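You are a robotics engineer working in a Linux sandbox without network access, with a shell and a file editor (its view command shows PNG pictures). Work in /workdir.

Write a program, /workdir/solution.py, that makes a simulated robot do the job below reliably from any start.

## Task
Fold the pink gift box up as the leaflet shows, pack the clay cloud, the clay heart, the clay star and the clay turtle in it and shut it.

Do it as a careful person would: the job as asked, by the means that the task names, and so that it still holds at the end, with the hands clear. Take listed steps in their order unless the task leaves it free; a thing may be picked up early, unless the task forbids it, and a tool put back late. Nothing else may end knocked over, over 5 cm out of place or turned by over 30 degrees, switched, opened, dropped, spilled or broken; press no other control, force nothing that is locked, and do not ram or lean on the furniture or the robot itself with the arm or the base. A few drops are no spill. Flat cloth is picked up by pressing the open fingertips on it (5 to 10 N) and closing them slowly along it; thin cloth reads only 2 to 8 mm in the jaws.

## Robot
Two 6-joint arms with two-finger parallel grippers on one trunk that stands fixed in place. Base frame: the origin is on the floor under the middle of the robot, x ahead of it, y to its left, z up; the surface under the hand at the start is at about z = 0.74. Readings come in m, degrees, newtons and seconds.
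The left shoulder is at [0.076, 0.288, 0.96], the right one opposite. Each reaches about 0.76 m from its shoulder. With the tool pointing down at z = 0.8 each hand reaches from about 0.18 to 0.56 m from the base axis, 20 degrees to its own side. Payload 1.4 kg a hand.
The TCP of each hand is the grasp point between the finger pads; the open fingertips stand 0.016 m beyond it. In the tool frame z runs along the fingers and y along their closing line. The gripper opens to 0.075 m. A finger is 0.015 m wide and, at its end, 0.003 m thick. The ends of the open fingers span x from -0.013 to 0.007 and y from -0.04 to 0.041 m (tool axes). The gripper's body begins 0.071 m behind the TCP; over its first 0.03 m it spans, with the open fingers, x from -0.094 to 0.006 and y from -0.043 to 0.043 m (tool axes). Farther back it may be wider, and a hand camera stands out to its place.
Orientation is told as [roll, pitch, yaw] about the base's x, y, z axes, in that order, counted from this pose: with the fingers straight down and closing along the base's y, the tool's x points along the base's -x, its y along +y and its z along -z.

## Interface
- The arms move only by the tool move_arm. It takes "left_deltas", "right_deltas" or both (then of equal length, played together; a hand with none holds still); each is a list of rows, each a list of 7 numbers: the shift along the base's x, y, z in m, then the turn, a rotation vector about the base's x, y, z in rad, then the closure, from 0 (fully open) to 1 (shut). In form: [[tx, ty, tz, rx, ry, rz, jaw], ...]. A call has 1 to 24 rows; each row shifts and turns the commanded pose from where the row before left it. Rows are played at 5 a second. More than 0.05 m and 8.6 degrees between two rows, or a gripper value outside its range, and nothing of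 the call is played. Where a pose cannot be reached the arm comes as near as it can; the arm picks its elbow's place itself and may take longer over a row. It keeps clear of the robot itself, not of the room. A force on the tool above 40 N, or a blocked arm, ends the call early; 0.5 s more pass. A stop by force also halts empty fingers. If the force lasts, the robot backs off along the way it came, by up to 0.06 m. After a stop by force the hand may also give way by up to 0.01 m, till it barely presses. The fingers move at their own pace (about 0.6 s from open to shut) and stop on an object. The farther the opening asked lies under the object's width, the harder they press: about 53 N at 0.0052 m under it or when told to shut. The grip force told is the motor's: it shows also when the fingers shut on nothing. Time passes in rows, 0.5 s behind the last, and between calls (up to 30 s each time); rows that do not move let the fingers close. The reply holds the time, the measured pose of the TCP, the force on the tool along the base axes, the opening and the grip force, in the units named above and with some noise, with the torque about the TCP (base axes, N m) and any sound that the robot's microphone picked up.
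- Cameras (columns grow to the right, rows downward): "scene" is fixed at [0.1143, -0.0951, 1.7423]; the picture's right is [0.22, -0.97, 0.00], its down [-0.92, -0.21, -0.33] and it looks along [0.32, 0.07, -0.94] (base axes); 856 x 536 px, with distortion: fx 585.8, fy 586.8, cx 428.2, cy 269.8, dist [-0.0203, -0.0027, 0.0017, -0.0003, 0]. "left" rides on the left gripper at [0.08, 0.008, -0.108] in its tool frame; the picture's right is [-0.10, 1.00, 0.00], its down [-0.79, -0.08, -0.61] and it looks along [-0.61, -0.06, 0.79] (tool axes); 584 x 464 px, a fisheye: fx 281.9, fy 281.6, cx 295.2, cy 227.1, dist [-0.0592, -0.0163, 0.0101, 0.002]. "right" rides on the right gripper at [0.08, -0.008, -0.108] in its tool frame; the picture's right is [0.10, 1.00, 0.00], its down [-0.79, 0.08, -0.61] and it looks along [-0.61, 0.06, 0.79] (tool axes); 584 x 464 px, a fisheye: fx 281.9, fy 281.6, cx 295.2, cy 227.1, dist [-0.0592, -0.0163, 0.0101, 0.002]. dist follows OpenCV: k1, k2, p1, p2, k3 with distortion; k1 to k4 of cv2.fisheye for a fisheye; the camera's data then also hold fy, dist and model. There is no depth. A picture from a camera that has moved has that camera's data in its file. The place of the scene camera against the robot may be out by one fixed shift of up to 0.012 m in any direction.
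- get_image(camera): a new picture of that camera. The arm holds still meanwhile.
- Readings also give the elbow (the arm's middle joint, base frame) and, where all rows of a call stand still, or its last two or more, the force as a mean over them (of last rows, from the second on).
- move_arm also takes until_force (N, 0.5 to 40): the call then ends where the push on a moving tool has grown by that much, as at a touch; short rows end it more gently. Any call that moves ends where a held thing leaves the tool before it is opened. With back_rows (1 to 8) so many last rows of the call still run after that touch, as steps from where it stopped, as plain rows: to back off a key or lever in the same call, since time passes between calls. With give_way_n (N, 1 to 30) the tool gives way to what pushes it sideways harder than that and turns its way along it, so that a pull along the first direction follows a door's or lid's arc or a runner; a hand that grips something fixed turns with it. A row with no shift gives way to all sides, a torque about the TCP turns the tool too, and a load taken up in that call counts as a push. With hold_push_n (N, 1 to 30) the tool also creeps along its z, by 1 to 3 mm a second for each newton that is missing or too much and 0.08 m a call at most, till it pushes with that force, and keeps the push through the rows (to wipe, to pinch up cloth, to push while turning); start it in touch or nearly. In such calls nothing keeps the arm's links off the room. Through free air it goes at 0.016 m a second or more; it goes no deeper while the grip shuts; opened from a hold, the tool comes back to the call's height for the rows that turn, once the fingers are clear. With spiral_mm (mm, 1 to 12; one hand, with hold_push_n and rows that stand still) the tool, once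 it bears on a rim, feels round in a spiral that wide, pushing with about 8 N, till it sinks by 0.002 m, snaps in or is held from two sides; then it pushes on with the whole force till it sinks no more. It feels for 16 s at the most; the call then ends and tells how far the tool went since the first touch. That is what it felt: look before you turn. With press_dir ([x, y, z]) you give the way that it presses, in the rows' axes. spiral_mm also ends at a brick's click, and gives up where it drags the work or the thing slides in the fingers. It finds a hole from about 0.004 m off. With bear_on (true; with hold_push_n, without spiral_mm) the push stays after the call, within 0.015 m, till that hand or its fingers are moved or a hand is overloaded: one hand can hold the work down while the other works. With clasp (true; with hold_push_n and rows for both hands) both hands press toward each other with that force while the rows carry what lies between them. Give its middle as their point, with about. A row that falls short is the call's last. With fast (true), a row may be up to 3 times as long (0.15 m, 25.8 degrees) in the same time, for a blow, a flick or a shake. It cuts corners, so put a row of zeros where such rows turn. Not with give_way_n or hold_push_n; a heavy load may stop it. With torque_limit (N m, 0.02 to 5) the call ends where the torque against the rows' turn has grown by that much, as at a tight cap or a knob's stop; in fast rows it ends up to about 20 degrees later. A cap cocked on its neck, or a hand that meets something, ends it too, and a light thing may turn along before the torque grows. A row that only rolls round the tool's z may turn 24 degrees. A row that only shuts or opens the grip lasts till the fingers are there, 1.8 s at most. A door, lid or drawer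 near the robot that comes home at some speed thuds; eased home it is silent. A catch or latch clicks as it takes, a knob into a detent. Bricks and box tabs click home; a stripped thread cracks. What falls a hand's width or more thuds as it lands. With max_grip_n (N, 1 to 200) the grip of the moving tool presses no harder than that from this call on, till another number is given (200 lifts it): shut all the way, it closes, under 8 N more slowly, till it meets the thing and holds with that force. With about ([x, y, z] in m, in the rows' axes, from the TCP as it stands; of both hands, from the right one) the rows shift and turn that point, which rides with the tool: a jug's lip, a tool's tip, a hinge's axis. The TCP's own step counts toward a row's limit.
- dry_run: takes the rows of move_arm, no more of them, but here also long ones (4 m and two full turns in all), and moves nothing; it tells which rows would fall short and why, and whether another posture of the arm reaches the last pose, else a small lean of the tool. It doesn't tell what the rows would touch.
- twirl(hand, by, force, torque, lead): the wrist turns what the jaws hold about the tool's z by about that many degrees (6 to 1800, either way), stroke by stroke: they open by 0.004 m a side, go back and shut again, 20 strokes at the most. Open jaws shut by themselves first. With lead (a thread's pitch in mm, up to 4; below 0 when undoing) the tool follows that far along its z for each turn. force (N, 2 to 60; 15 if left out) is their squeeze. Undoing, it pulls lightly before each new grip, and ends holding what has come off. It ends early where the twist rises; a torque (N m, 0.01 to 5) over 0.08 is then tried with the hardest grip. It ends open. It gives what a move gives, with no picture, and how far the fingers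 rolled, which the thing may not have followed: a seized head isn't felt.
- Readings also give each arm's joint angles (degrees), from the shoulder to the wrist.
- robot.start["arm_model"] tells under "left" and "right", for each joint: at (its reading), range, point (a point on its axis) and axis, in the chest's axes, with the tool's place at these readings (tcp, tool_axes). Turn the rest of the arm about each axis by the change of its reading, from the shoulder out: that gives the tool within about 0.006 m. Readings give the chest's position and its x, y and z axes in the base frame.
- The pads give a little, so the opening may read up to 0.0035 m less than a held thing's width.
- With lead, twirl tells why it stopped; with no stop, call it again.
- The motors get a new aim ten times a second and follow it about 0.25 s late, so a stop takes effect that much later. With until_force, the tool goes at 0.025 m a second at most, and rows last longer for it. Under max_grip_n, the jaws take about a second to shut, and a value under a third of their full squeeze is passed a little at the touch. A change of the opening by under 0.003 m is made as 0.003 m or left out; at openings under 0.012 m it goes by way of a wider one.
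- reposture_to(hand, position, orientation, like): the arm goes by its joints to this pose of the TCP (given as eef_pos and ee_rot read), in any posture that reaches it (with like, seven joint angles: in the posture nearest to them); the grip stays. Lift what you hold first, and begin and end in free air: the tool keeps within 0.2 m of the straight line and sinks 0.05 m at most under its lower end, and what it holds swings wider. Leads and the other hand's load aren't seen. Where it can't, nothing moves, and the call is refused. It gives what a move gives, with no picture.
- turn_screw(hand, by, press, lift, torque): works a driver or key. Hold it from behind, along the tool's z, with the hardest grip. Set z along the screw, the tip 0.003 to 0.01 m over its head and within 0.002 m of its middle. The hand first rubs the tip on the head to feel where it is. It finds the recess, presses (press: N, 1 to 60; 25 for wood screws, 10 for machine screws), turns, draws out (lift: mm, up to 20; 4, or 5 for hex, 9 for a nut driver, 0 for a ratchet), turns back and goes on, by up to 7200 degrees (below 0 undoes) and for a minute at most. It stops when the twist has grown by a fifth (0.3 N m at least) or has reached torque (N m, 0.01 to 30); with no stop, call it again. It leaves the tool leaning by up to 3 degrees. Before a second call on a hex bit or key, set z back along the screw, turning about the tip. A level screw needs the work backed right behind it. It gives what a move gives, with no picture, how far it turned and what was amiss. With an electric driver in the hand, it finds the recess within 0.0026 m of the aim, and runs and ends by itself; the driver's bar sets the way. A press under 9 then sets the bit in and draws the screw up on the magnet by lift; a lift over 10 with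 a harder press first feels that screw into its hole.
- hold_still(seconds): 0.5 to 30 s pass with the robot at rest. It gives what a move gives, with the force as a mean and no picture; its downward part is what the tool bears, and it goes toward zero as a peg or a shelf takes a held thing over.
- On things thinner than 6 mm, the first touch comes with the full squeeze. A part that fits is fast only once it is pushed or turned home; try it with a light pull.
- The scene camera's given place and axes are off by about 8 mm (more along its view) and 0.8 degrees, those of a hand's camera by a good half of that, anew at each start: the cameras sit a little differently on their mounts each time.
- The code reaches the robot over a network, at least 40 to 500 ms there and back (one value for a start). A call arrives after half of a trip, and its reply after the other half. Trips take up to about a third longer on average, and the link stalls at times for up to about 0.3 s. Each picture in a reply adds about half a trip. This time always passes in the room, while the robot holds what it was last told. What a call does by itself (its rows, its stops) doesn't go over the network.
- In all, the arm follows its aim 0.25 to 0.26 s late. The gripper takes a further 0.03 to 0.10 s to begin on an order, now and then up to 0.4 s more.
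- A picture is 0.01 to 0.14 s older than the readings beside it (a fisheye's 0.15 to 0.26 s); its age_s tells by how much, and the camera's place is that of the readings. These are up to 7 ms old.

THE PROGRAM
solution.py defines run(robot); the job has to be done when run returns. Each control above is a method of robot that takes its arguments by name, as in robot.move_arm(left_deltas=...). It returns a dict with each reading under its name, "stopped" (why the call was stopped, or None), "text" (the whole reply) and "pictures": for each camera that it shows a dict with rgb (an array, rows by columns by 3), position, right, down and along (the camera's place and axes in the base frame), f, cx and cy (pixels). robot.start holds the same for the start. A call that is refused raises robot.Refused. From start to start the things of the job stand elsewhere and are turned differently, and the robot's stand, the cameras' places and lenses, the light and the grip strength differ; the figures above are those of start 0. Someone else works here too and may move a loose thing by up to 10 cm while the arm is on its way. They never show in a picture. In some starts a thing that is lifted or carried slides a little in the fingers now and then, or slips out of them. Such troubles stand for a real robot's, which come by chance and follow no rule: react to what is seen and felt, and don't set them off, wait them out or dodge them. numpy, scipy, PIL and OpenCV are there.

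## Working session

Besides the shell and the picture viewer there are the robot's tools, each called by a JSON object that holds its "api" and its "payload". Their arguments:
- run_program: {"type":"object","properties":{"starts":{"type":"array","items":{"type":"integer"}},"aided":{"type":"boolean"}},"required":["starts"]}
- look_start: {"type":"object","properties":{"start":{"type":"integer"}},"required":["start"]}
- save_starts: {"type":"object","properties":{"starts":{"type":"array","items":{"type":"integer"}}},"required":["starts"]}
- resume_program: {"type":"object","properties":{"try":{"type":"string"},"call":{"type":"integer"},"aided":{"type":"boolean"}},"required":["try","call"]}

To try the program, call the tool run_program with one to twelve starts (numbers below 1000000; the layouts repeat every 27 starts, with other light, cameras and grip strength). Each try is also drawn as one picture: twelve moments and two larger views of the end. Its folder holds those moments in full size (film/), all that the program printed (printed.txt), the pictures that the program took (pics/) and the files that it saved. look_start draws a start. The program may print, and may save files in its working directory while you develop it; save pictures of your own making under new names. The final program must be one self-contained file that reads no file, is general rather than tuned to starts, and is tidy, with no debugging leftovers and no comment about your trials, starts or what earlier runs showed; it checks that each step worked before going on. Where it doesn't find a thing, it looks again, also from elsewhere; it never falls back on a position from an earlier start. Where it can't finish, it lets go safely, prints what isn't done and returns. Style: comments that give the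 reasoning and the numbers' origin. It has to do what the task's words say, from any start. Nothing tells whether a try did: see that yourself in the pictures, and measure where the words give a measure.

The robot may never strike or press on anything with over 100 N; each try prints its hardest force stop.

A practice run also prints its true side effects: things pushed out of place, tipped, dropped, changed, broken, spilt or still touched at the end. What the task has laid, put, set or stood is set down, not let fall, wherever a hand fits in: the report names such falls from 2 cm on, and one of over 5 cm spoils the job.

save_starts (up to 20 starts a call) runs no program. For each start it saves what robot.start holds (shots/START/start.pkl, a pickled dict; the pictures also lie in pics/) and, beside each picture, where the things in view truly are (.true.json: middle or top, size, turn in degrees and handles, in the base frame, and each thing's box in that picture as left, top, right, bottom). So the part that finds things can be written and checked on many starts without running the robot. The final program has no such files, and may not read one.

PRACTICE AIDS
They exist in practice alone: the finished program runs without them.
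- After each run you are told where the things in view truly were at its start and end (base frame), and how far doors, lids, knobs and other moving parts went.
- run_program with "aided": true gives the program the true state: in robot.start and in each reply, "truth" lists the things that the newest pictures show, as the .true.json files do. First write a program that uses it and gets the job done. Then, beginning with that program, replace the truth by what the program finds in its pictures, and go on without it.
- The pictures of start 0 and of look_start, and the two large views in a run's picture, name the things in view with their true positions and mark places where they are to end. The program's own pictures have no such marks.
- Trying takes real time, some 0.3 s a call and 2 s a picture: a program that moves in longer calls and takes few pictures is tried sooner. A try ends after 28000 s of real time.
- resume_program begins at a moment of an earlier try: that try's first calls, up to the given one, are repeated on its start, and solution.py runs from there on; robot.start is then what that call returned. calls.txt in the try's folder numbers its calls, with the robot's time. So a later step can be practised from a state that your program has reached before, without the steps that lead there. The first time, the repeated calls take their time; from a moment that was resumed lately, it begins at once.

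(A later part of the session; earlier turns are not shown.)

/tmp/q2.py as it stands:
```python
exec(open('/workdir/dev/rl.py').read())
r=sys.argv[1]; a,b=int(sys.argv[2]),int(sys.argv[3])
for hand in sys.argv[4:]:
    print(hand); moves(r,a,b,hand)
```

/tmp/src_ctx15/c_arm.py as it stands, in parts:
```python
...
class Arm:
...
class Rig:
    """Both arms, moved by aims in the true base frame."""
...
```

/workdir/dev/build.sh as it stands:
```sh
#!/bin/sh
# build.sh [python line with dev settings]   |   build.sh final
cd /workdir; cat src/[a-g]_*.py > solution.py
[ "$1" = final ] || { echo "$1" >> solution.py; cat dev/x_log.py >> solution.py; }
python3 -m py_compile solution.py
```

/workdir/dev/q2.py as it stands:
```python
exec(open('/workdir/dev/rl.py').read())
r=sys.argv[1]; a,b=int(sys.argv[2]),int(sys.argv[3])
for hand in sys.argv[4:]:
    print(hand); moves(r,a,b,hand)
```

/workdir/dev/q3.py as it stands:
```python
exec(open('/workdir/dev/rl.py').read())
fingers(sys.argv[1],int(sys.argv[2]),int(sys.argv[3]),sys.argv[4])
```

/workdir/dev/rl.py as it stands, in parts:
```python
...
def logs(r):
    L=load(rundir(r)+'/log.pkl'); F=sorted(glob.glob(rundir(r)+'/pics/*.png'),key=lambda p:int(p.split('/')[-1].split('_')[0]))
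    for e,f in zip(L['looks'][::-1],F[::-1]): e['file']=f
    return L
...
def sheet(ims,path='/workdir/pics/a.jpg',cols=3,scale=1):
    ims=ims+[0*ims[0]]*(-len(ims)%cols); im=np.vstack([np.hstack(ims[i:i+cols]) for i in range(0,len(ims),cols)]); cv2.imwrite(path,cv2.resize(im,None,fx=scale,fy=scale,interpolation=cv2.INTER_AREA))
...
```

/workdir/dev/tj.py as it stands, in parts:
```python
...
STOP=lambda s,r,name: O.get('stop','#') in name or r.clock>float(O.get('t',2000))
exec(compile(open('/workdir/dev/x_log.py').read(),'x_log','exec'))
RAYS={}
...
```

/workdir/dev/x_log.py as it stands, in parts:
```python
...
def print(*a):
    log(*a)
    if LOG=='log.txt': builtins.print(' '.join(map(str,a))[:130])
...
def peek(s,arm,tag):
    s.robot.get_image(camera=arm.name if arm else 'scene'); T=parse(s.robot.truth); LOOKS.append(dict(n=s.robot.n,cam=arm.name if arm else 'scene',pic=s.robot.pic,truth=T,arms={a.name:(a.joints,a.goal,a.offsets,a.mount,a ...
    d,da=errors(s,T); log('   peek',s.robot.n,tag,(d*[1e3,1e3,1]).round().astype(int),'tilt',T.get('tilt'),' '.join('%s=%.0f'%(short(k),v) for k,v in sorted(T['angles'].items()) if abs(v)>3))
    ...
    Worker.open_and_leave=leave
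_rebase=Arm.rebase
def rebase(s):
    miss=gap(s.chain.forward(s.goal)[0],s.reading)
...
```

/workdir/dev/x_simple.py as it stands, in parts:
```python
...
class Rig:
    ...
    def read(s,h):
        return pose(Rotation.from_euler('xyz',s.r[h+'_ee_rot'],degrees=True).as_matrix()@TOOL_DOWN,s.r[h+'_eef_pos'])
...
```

```bash
cd /workdir; cat runs/058_start5/log.txt | sed 's/lbe=[89][0-9] //; s/rbe=[89][0-9] //; s/lfe=90 //; s/rfe=90 //'
```

```text
resumed ('057_start5', 570)
  state [  0.52    0.057 153.814] front=90 rim=95 inner=86 back=34 ls=92 lw=82 rs=89 rfe=87 rw=81
STEP 570 t=0 bending the flap
   plan flap right [  0.44  -0.04 -76.19] score 0.40 ('front', 0.15) 14.6s
   look 578 r ok 117/5 [2 2 0] 
   peek 581 clamp [2 2 0] tilt 0 back=31 front=90 inner=86 ls=92 lw=84 rs=90 rim=93
   look 591 l ok 143/23 [ 4 -2  0] rfe=90-4 rw=84-4
   peek 594 clamp [ 4 -2  0] tilt 0 back=32 front=90 inner=86 ls=92 rs=90 rw=84 rim=93
   look 599 r ok 113/0 [ 5 -4  0] rfe=90-4
   peek 601 clamp [ 5 -4  0] tilt 0 front=90 inner=87 ls=92 lw=84 rs=90 rw=84 rim=93
   peek 606 dwell [ 3 -1 -1] tilt 0 flap=152 front=90 inner=87 ls=92 lw=84 rs=90 rw=84 rim=94
   look 612 r ok 136/1 [ 5 -1  0] rfe=90-4
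  state [  0.441  -0.043 -76.86 ] front=89 rim=95 inner=86 back=32 flap=91 ls=92 lw=83 rs=89 rfe=86 rw=83
  figs heart [267 417][7 3] star [412 410][-5 -3] turtle [340 403][-2  0] cloud [483 327][-1  0]
STEP 612 t=1101 packing the cloud
   plan  left [  0.4   -0.04 -46.86] score 0.90 None 0.3s
   look 620 l ok 0/0 [ 3 -4  0] 
   look 634 l ok 155/2 [ 5 -2  0] 
  state [  0.403  -0.041 -47.411] front=88 rim=95 inner=86 back=31 flap=90 ls=92 lw=83 rs=90 rfe=86 rw=84
  figs heart [267 417][7 3] star [412 410][-5 -3] turtle [340 403][-2  0] cloud [363 -53][ 7 -2]
STEP 634 t=1142 packing the turtle
   look 637 l ok 0/0 [ 5 -2  0] 
   look 655 l ok 135/4 [ 6 -1  0] 
  state [  0.404  -0.04  -47.059] front=88 rim=95 inner=86 back=31 flap=89 ls=91 lw=83 rs=89 rfe=86 rw=84
  figs heart [262 413][ 2 -1] star [412 410][-5 -3] turtle [417  -8][ 5 -4] cloud [358 -59][ 2 -8]
STEP 655 t=1181 packing the star
   look 658 l ok 92/0 [ 5 -2  0] 
Trouble in packing the star: the star is not in the left hand
   at 664 [('<lambda>', 2120), ('pack', 2021), ('carry', 1957), ('check_figure', 1980)]
   look 671 s ok 40/2 [ 5 -5  0] rfe=90-4
   look 674 l ok 171/0 [ 5 -3  0] rfe=90-5
   look 678 r ok 225/10 [ 5 -1  0] rfe=90-4
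  state [  0.403  -0.04  -47.176] front=89 rim=95 inner=86 back=30 flap=90 ls=92 lfe=89 lw=83 rs=89 rfe=85 rw=83
  figs heart [262 413][ 2 -1] star [416 420][-17  20] turtle [418  -8][ 6 -4] cloud [365 -50][9 1]
STEP 679 t=1226 packing the heart
   look 682 l ok 0/0 [ 5 -1  0] rfe=90-4
   look 699 l ok 94/2 [6 1 0] rfe=90-4
  state [  0.404  -0.039 -47.069] front=89 rim=95 inner=86 back=31 flap=90 ls=91 lfe=89 lw=83 rs=89 rfe=85 rw=83
  figs heart [413 -92][ 3 -2] star [419 393][-14  -7] turtle [418  -8][ 6 -3] cloud [365 -50][9 1]
STEP 699 t=1264 packing the star
   look 702 l ok 136/3 [5 0 0] rfe=90-5
   look 719 l ok 129/13 [ 6 -1  0] rfe=90-5
  state [  0.404  -0.041 -47.058] front=88 rim=95 inner=86 back=30 flap=91 ls=91 lfe=88 lw=83 rs=89 rfe=85 rw=83
STEP 719 t=1304 shutting the lid
DEV STOP before shutting the lid
```

```bash
cd /workdir; python - <<'E'
p='/workdir/dev/x_log.py'; s=open(p).read()
s=s.replace("_rebase=Arm.rebase\n","""if globals().get('MOVEPEEK'):
    _move=Rig.move
    def move(s,paths,*a,**k):
        _move(s,paths,*a,**k); st=[x.name for x in traceback.extract_stack()[-3:-1]]
        if st[1] in MOVEPEEK or st[1]=='loosely' and st[0] in MOVEPEEK: peek(s,None,'move')
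    Rig.move=move
_rebase=Arm.rebase
""")
open(p,'w').write(s)
E
dev/build.sh "GUARD=True; PEEK=True; MOVEPEEK=['shut']; RESUME=[('058_start5',719)]; STOP=lambda s,r,name: len(TROUBLES)>=1 or r.n>730"
```

```text
(no output)
```

{"api": "resume_program", "payload": {"try": "058_start5", "call": 719, "aided": true}}

```text
start 5: the program ran to its end; ended at 1349 s after 29 calls; force stops 0; side effects: giftbox lid is still touched; picture: runs/059_start5/film.png
truly, at the start (base frame, m): pink gift box middle [0.371, 0.045, 0.741], turned -103.0 degrees; clay cloud middle [0.484, 0.327, 0.749], turned 79.0 degrees; pink gift box inside top [0.373, 0.045, 0.743], turned -103.0 degrees; clay heart middle [0.391, 0.229, 0.749], turned -161.0 degrees; clay star middle [0.471, -0.209, 0.749], turned 44.0 degrees; clay turtle middle [0.549, -0.179, 0.749], turned 47.0 degrees; pink gift box right side middle [0.347, -0.054, 0.741], turned to -0.0 degrees (shut 90.0, open 0.0); pink gift box left side middle [0.394, 0.144, 0.741], turned to -0.0 degrees (shut 90.0, open 0.0); pink gift box left front ear middle [0.29, 0.169, 0.741], turned to -0.0 degrees (shut 90.0, open 0.0); pink gift box right front ear middle [0.243, -0.029, 0.741], turned to -0.0 degrees (shut 90.0, open 0.0); pink gift box right back ear middle [0.451, -0.079, 0.741], turned to 0.0 degrees (shut 90.0, open 0.0); pink gift box front wall middle [0.267, 0.07, 0.741], turned to -0.0 degrees (shut 90.0, open 0.0); pink gift box wall top middle [0.238, 0.076, 0.741], turned to -0.0 degrees (shut 90.0, open 0.0); pink gift box left back ear middle [0.498, 0.12, 0.741], turned to 0.0 degrees (shut 90.0, open 0.0); pink gift box inner wall middle [0.211, 0.083, 0.741], turned to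 0.0 degrees (shut 90.0, open 0.0); pink gift box back wall middle [0.475, 0.02, 0.741], turned to -0.0 degrees (shut 90.0, open 0.0)
truly, at the end (base frame, m): pink gift box middle [0.374, -0.018, 0.742], turned -141.0 degrees; clay cloud middle [0.332, -0.027, 0.752], turned 17.0 degrees; pink gift box inside top [0.375, -0.02, 0.743], turned -141.0 degrees; clay heart middle [0.384, -0.072, 0.752], turned 115.0 degrees; clay star middle [0.405, -0.033, 0.752], turned 125.0 degrees; clay turtle middle [0.392, 0.018, 0.752], turned -127.0 degrees; pink gift box lid flap middle [0.415, -0.069, 0.945], turned to 90.6 degrees (shut 90.0, open 0.0); pink gift box wall top middle [0.324, 0.043, 0.792], turned to 91.5 degrees (shut 90.0, open 0.0); pink gift box inner wall middle [0.327, 0.04, 0.767], turned to 87.7 degrees (shut 90.0, open 0.0); pink gift box front wall middle [0.322, 0.045, 0.767], turned to 89.5 degrees (shut 90.0, open 0.0); pink gift box left side middle [0.433, 0.03, 0.767], turned to 91.5 degrees (shut 90.0, open 0.0); pink gift box lid middle [0.429, -0.085, 0.869], turned to 5.9 degrees (shut 90.0, open 0.0); pink gift box right side middle [0.315, -0.067, 0.767], turned to 89.7 degrees (shut 90.0, open 0.0); pink gift box right lid wing middle [0.359, -0.117, 0.872], turned to 84.3 degrees (shut 90.0, open 0.0); pink gift box left lid wing middle [0.474, -0.023, 0.872], turned to 84.0 degrees (shut 90.0, open 0.0); pink gift box left back ear middle [0.46, -0.049, 0.766], turned to 89.6 degrees (shut 90.0, open 0.0)
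truly, parts that move: pink gift box right side turns from 90 (shut) to 0 (open) degrees: -0 at the start, -0 to 89.8 on the way, 89.7 at the end; pink gift box left side turns from 90 (shut) to 0 (open) degrees: -0 at the start, -0 to 91.5 on the way, 91.5 at the end; pink gift box left front ear turns from 90 (shut) to 0 (open) degrees: -0 at the start, -0 to 89.6 on the way, 89.6 at the end; pink gift box right front ear turns from 90 (shut) to 0 (open) degrees: -0 at the start, -0 to -0 on the way, -0 at the end; pink gift box right back ear turns from 90 (shut) to 0 (open) degrees: 0 at the start, 0 to 89.7 on the way, 89.7 at the end; pink gift box front wall turns from 90 (shut) to 0 (open) degrees: -0 at the start, -0 to 90 on the way, 89.5 at the end; pink gift box wall top turns from 90 (shut) to 0 (open) degrees: -0 at the start, -0 to 94.7 on the way, 91.5 at the end; pink gift box left back ear turns from 90 (shut) to 0 (open) degrees: 0 at the start, 0 to 90 on the way, 89.6 at the end
Trouble in shutting the lid: left hand out of reach, approached as far as the arm can
DEV STOP before shutting the lid
```

```bash
cd /workdir; cat runs/059_start5/log.txt | sed 's/lbe=[89][0-9] //; s/rbe=[89][0-9] //; s/lfe=90 //; s/rfe=90 //; s/front=90 inner=8. //'
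```

```text
resumed ('058_start5', 719)
  state [  0.404  -0.041 -47.058] front=88 rim=95 inner=86 back=30 flap=91 ls=91 lfe=88 lw=83 rs=89 rfe=85 rw=83
STEP 719 t=0 shutting the lid
   plan  right [  0.4   -0.04 -57.06] score 0.71 ('front', 0.15) 3.3s
   look 723 l ok 127/0 [ 5 -2  0] 
   peek 727 clamp [ 5 -2  0] tilt 0 back=32 ls=92 lw=84 rs=90 rim=92
   peek 731 move [ 7 -4  0] tilt 0 back=31 ls=92 rs=90 rw=84 rim=93
   look 734 r ok 112/7 [ 4 -1  1] 
   peek 737 move [ 4 -2  0] tilt 0 flap=112 ls=92 lw=84 lid=11 rs=90 rw=84 rim=93
   !! 741 {'left hand out of reach, approached as far as the arm can': 'row 1 (row 1: the arm would meet the other arm; short by 0.008 m and 3.0 degrees)'}
Trouble in shutting the lid: left hand out of reach, approached as far as the arm can
   at 741 [('shut', 1857), ('park', 1344), ('travel', 1338), ('move', 2261), ('move', 561), ('play', 588)]
   !! 742 {'left hand out of reach, approached as far as the arm can': 'row 3 (row 3: joint 6 at its end (1 is at the shoulder); short by 0.005 m and 2.0 degrees)'}
   !! 743 {'left hand out of reach, approached as far as the arm can': 'row 1 (row 1: joint 6 at its end (1 is at the shoulder); short by 0.016 m and 7.0 degrees)'}
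   !! 748 {'left hand out of reach, approached as far as the arm can': 'row 3 (row 3: the arm would meet the other arm; short by 0.006 m and 3.0 degrees)'}
  state [  0.4    -0.038 -57.499] front=88 rim=94 inner=86 back=88 lid=27 flap=90 ls=91 lfe=88 lw=83 rs=89 rfe=85 rw=84
STEP 748 t=1349 shutting the lid
DEV STOP before shutting the lid
```

```bash
cd /workdir; python dev/q2.py 059_start5 731 748 left right | cut -c1-170;  python dev/q3.py 059_start5 732 741 right; cat > /tmp/v1.py <<'E'
exec(open('/workdir/dev/rl.py').read())
L=logs('059_start5'); ims=[]
for e in L['looks']:
    if e['n'] in (734,737):
        im=cv2.imread(e['file']); ims.append(cv2.resize(im if e['cam']!='scene' else im[60:460,230:730],(750,600)))
print(L['looks'][-1]['truth']['angles'])
sheet(ims,cols=2)
E
python /tmp/v1.py; ls runs/059_start5/film
```

```text
left
732 hover/travel tip [380.  42.  24.] off [-0. -0. -3.] z [ 0.17  0.11 -0.98] q [  51.   40.  101.   38.  102. -102.] F [ 0.  0. -3.] [-0.8, -1.9, 3.9] op 8.6 g 53.3
733 g/wait tip [380.  42.  24.] off [-0. -0. -3.] z [ 0.17  0.11 -0.98] q [  51.   40.  101.   38.  102. -102.] F [ 0.  0. -3.] [-0.7, -0.2, 4.3] op 8.6 g 53.4
735 _run_code/shut tip [380.  41.  25.] off [-0. -0. -3.] z [ 0.17  0.11 -0.98] q [  51.   40.  101.   38.  102. -102.] F [ 0.  0. -3.] [1.2, -2.1, 4.3] op 8.6 g 52.8
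736 _run_code/shut tip [380.  43.  24.] off [-1.  1. -3.] z [ 0.17  0.11 -0.98] q [  51.   40.  101.   38.  102. -102.] F [ 0.  0. -3.] [-0.9, -3.3, 5.3] op 8.6 g 52.5
738 let_go/open_and_leave tip [380.  42.  26.] off [-0.  0. -2.] z [ 0.18  0.11 -0.98] q [  51.   40.  101.   38.  102. -102.] F [0. 0. 0.] [0.8, -3.0, -2.1] op 8.6 g 53.
739 open_and_leave/jaws tip [379.  44.  25.] off [-1.  2. -2.] z [ 0.17  0.12 -0.98] q [  51.   40.  101.   38.  102. -102.] F [0. 0. 0.] [-0.9, 1.1, -1.9] op 29.8 g 0.2
740 let_go/open_and_leave tip [373.  38.  69.] off [ 1.  1. -3.] z [ 0.18  0.1  -0.98] q [  52.   34.   99.   45.  102. -101.] F [0. 0. 0.] [0.0, 0.7, -1.2] op 29.8 g 0.1
741 park/travel tip [370.  41.  69.] off [ 120. -279. -141.] z [ 0.16  0.1  -0.98] q [  52.   34.   99.   46.  101. -100.] F [0. 0. 0.] [-2.5, 2.9, -1.0] op 29.8 g 0.0
742 withdraw/withdraw tip [384.  -6.  56.] off [ 14. -47. -13.] z [ 0.24  0.08 -0.97] q [  55.   39.   96.   42.  105. -117.] F [0. 0. 0.] [-1.1, 3.7, 0.0] op 29.8 g 0.0
743 withdraw/open_and_leave tip [383.  -6.  56.] off [-0. -0.  0.] z [ 0.24  0.08 -0.97] q [  55.   39.   96.   42.  105. -117.] F [0. 0. 0.] [-1.7, 2.3, 0.2] op 29.8 g 0
744 withdraw/withdraw tip [383.  -6.  56.] off [ 0. -0.  0.] z [ 0.24  0.08 -0.97] q [  55.   39.   96.   42.  105. -117.] F [0. 0. 0.] [-1.1, 3.5, 0.3] op 29.8 g 0.1
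745 withdraw/open_and_leave tip [383.  -7.  56.] off [-0. -0. -0.] z [ 0.24  0.08 -0.97] q [  55.   39.   96.   42.  105. -117.] F [0. 0. 0.] [-0.9, 2.8, 0.7] op 29.8 g 0
746 open_and_leave/jaws tip [383.  -7.  56.] off [-0. -0. -0.] z [ 0.24  0.08 -0.97] q [  55.   39.   96.   42.  105. -117.] F [0. 0. 0.] [-1.6, 2.1, 0.4] op 29.8 g 0.0
747 withdraw/open_and_leave tip [384.  -7.  56.] off [ 0. -0.  0.] z [ 0.24  0.08 -0.97] q [  55.   39.   96.   42.  105. -117.] F [0. 0. 0.] [-1.4, 3.2, 0.7] op 29.8 g 0
748 park/travel tip [377.  20.  56.] off [ 127. -300. -154.] z [ 0.12  0.05 -0.99] q [  51.   37.   97.   45.   98. -110.] F [0. 0. 0.] [1.1, -2.2, -1.0] op 29.8 g 0.0
right
732 hover/travel tip [ 549. -230.   86.] off [ 2. -0.  1.] z [ 0.1   0.6  -0.79] q [ -3.  63.  46.  68.  52. -27.] F [0. 0. 0.] [0.7, -0.9, 0.3] op 69.9 g 0.1
733 g/wait tip [ 549. -230.   85.] off [2. 0. 0.] z [ 0.1   0.6  -0.79] q [ -3.  63.  46.  68.  52. -27.] F [0. 0. 0.] [0.6, 0.1, 1.9] op 69.9 g 0.0
735 _run_code/shut tip [ 488. -132.  175.] off [ 60. -98.   0.] z [ 0.08  0.61 -0.79] q [  9.  40.  67.  61.  53. -12.] F [-0.  0. -4.] [6.2, -0.5, -0.2] op 69.9 g 0.2
736 _run_code/shut tip [441. -53. 176.] off [ 13. -19.   1.] z [ 0.23  0.44 -0.87] q [26. 27. 85. 45. 72.  4.] F [-0.  0. -4.] [5.7, -2.5, 5.0] op 44.8 g 1.5
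738 let_go/open_and_leave tip [441. -53. 176.] off [ 12. -18.   1.] z [ 0.23  0.44 -0.87] q [26. 27. 85. 45. 72.  4.] F [-0.  0. -4.] [4.5, -3.0, 5.7] op 44.8 g 1.0
739 open_and_leave/jaws tip [437. -46. 175.] off [  9. -12.   1.] z [ 0.22  0.45 -0.87] q [27. 27. 85. 44. 72.  4.] F [-0.  0. -4.] [2.2, -1.9, 3.0] op 44.6 g 0.5
740 let_go/open_and_leave tip [430. -42. 176.] off [ 2. -7.  1.] z [ 0.2   0.46 -0.86] q [27. 27. 85. 45. 70.  4.] F [-0.  0. -4.] [0.7, -1.1, 2.2] op 44.6 g 0.1
741 park/travel tip [430. -41. 175.] off [ 2. -7.  1.] z [ 0.19  0.46 -0.86] q [27. 27. 86. 45. 70.  4.] F [-0.  0. -4.] [-0.1, -1.4, 2.3] op 44.6 g 0.5
742 withdraw/withdraw tip [430. -41. 175.] off [ 1. -7.  1.] z [ 0.19  0.47 -0.86] q [27. 27. 86. 45. 70.  4.] F [-0.  0. -4.] [0.7, -0.9, 1.4] op 44.6 g 0.4
743 withdraw/open_and_leave tip [430. -41. 175.] off [ 1. -6.  1.] z [ 0.19  0.47 -0.86] q [27. 27. 86. 45. 70.  4.] F [-0.  0. -4.] [1.6, -0.2, 2.4] op 44.6 g 0.4
744 withdraw/withdraw tip [431. -43. 176.] off [ 1. -1.  0.] z [ 0.2   0.47 -0.86] q [27. 27. 86. 45. 70.  4.] F [0. 0. 0.] [1.9, 1.2, 0.5] op 44.6 g 0.0
745 withdraw/open_and_leave tip [431. -42. 176.] off [ 1. -1.  0.] z [ 0.2   0.47 -0.86] q [27. 27. 86. 45. 70.  4.] F [0. 0. 0.] [3.3, 1.4, 1.7] op 44.6 g 0.3
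746 open_and_leave/jaws tip [431. -43. 175.] off [ 2. -2. -1.] z [ 0.2   0.47 -0.86] q [27. 26. 86. 44. 70.  4.] F [0. 0. 0.] [3.6, 0.9, 1.1] op 58.7 g 0.2
747 withdraw/open_and_leave tip [423. -64. 211.] off [ 2. -2. -3.] z [ 0.19  0.46 -0.87] q [25. 23. 83. 53. 70.  2.] F [0. 0. 0.] [-0.2, 0.6, -2.1] op 58.7 g 0.1
748 park/travel tip [423. -64. 211.] off [ 2. -2. -3.] z [ 0.19  0.46 -0.87] q [25. 23. 83. 53. 70.  2.] F [0. 0. 0.] [-0.9, 0.4, -2.2] op 58.7 g 0.7
732 travel (215, 23, 103) (275, 23, 68) aim (213, 21, 102) (274, 21, 67) F [0. 0. 0.] [-1.1 -0.1 -0.3] op 69.9 g 0.1
733 wait (215, 23, 103) (275, 23, 68) aim (213, 21, 102) (274, 21, 67) F [0. 0. 0.] [-0.2 -0.6 -1.9] op 69.9 g 0.0
735 shut (100, 27, 192) (160, 28, 157) aim (-6, 28, 182) (36, 29, 167) F [-0.5 -0.  -3.5] [-3.7 -5.   0.2] op 69.9 g 0.2
736 shut (16, 30, 182) (59, 29, 169) aim (-6, 28, 182) (36, 29, 167) F [-0.5 -0.  -3.5] [-5.1 -3.5 -5. ] op 44.8 g 1.5
738 open_and_leave (17, 29, 182) (60, 27, 169) aim (-5, 28, 182) (38, 28, 167) F [-0.5  0.  -3.5] [-5.  -2.1 -5.7] op 44.8 g 1.0
739 jaws (10, 29, 182) (52, 28, 169) aim (-5, 28, 182) (38, 28, 167) F [-0.5  0.  -3.5] [-2.8 -0.8 -3. ] op 44.6 g 0.5
740 open_and_leave (2, 26, 183) (45, 25, 168) aim (-5, 28, 182) (38, 28, 167) F [-0.5  0.  -3.5] [-1.3  0.  -2.2] op 44.6 g 0.1
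741 travel (2, 26, 183) (44, 25, 168) aim (-5, 28, 182) (38, 28, 167) F [-0.5  0.  -3.5] [-1.1  0.8 -2.3] op 44.6 g 0.5
{'flap': 112.5, 'rim': 93.0, 'front': 89.5, 'inner': 87.5, 'lid': 11.3, 'left wing': 84.0, 'left side': 91.5, 'right wing': 84.3, 'right side': 89.8, 'left back ear': 90.0}
00_1020s.png
01_1074s.png
02_1074s.png
03_1134s.png
04_1194s.png
05_1194s.png
06_1259s.png
07_1259s.png
08_1320s.png
09_1335s.png
10_1335s.png
11_1349s.png
```

View /workdir/runs/059_start5/film.png

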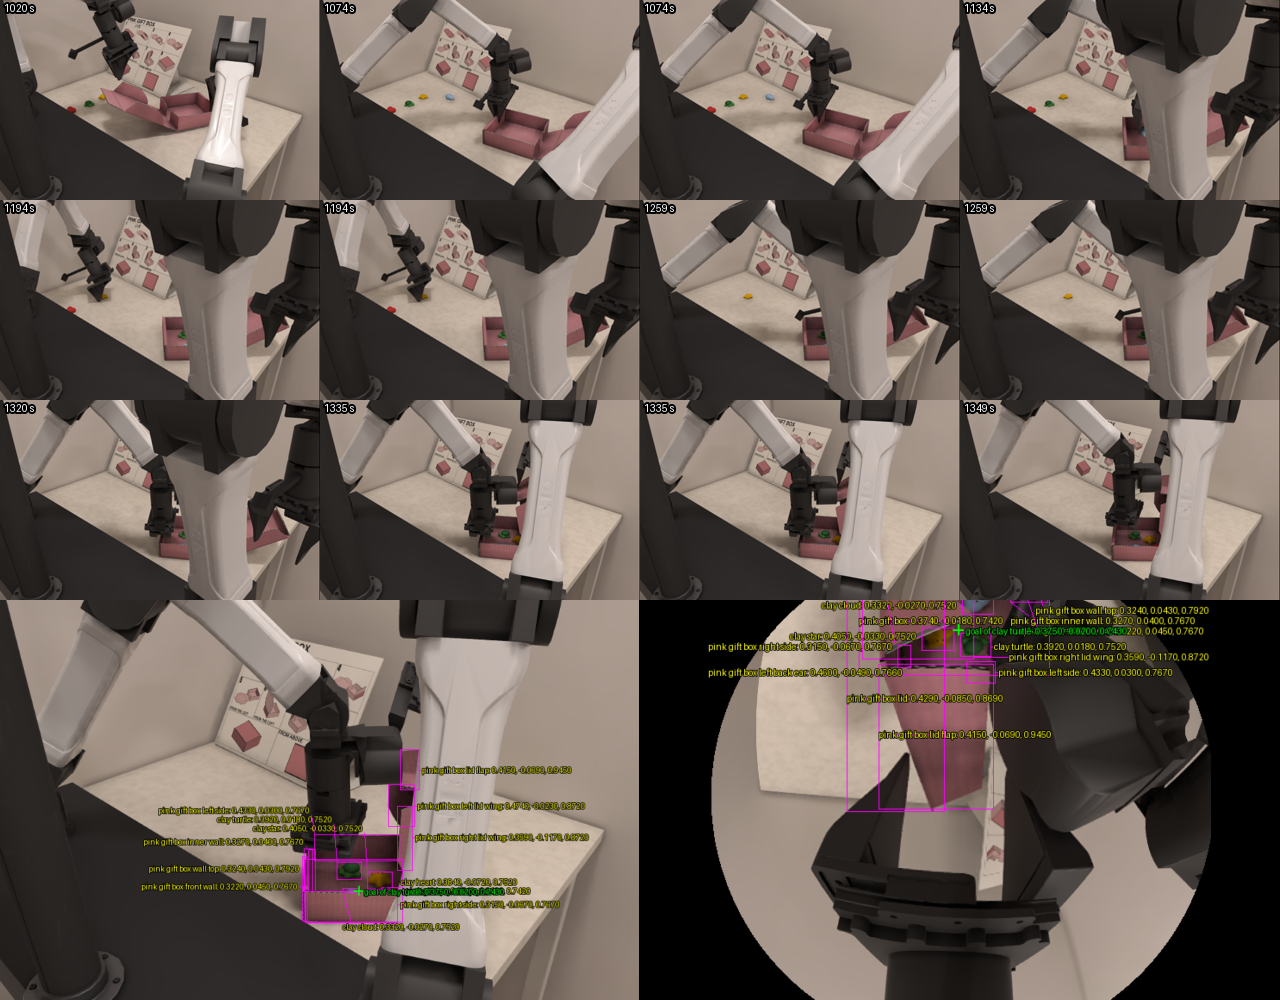

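View /workdir/pics/a.jpg

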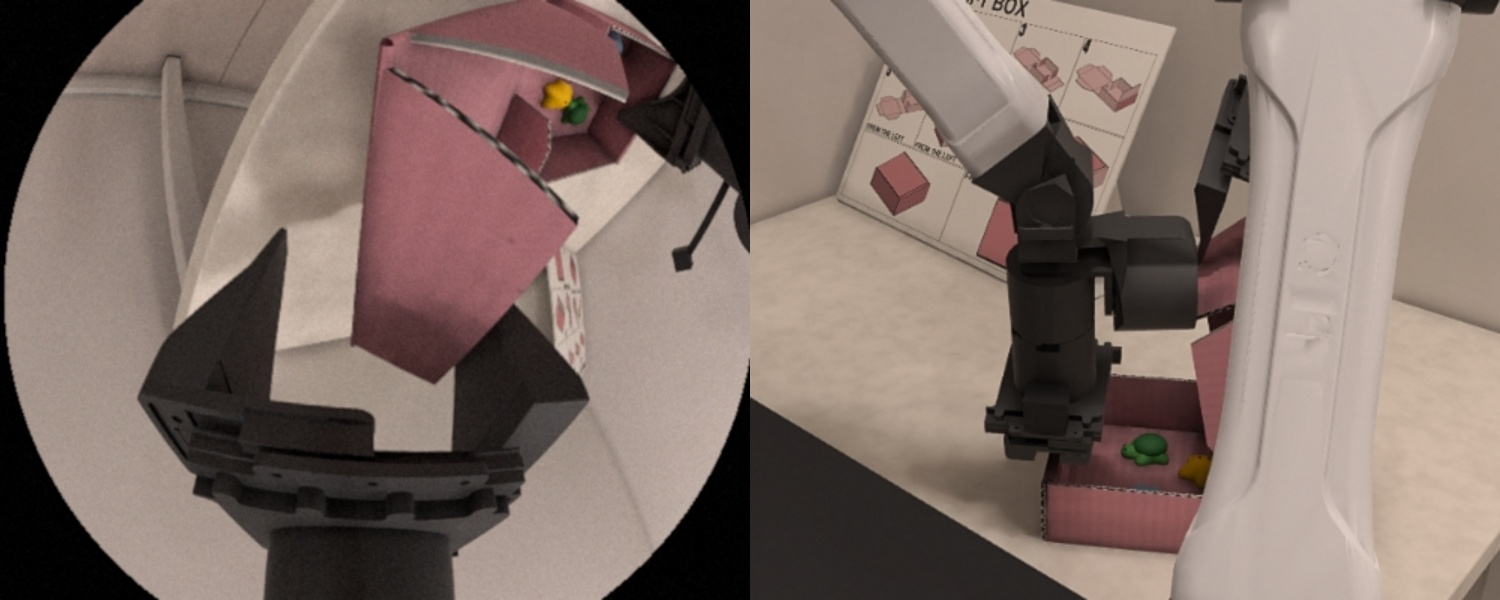

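View /workdir/runs/059_start5/film/10_1335s.png

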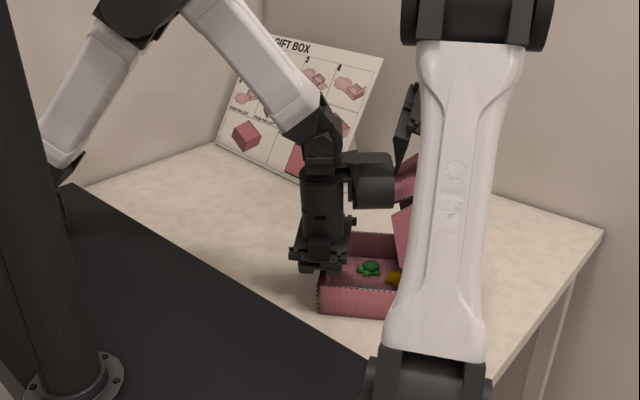

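```bash
cd /workdir; wc -l src/*.py
```

```text
   183 src/a_base.py
   149 src/b_card.py
   304 src/c_arm.py
   426 src/d_sight.py
   370 src/e_work.py
   434 src/f_steps.py
   287 src/g_job.py
  2153 total
```

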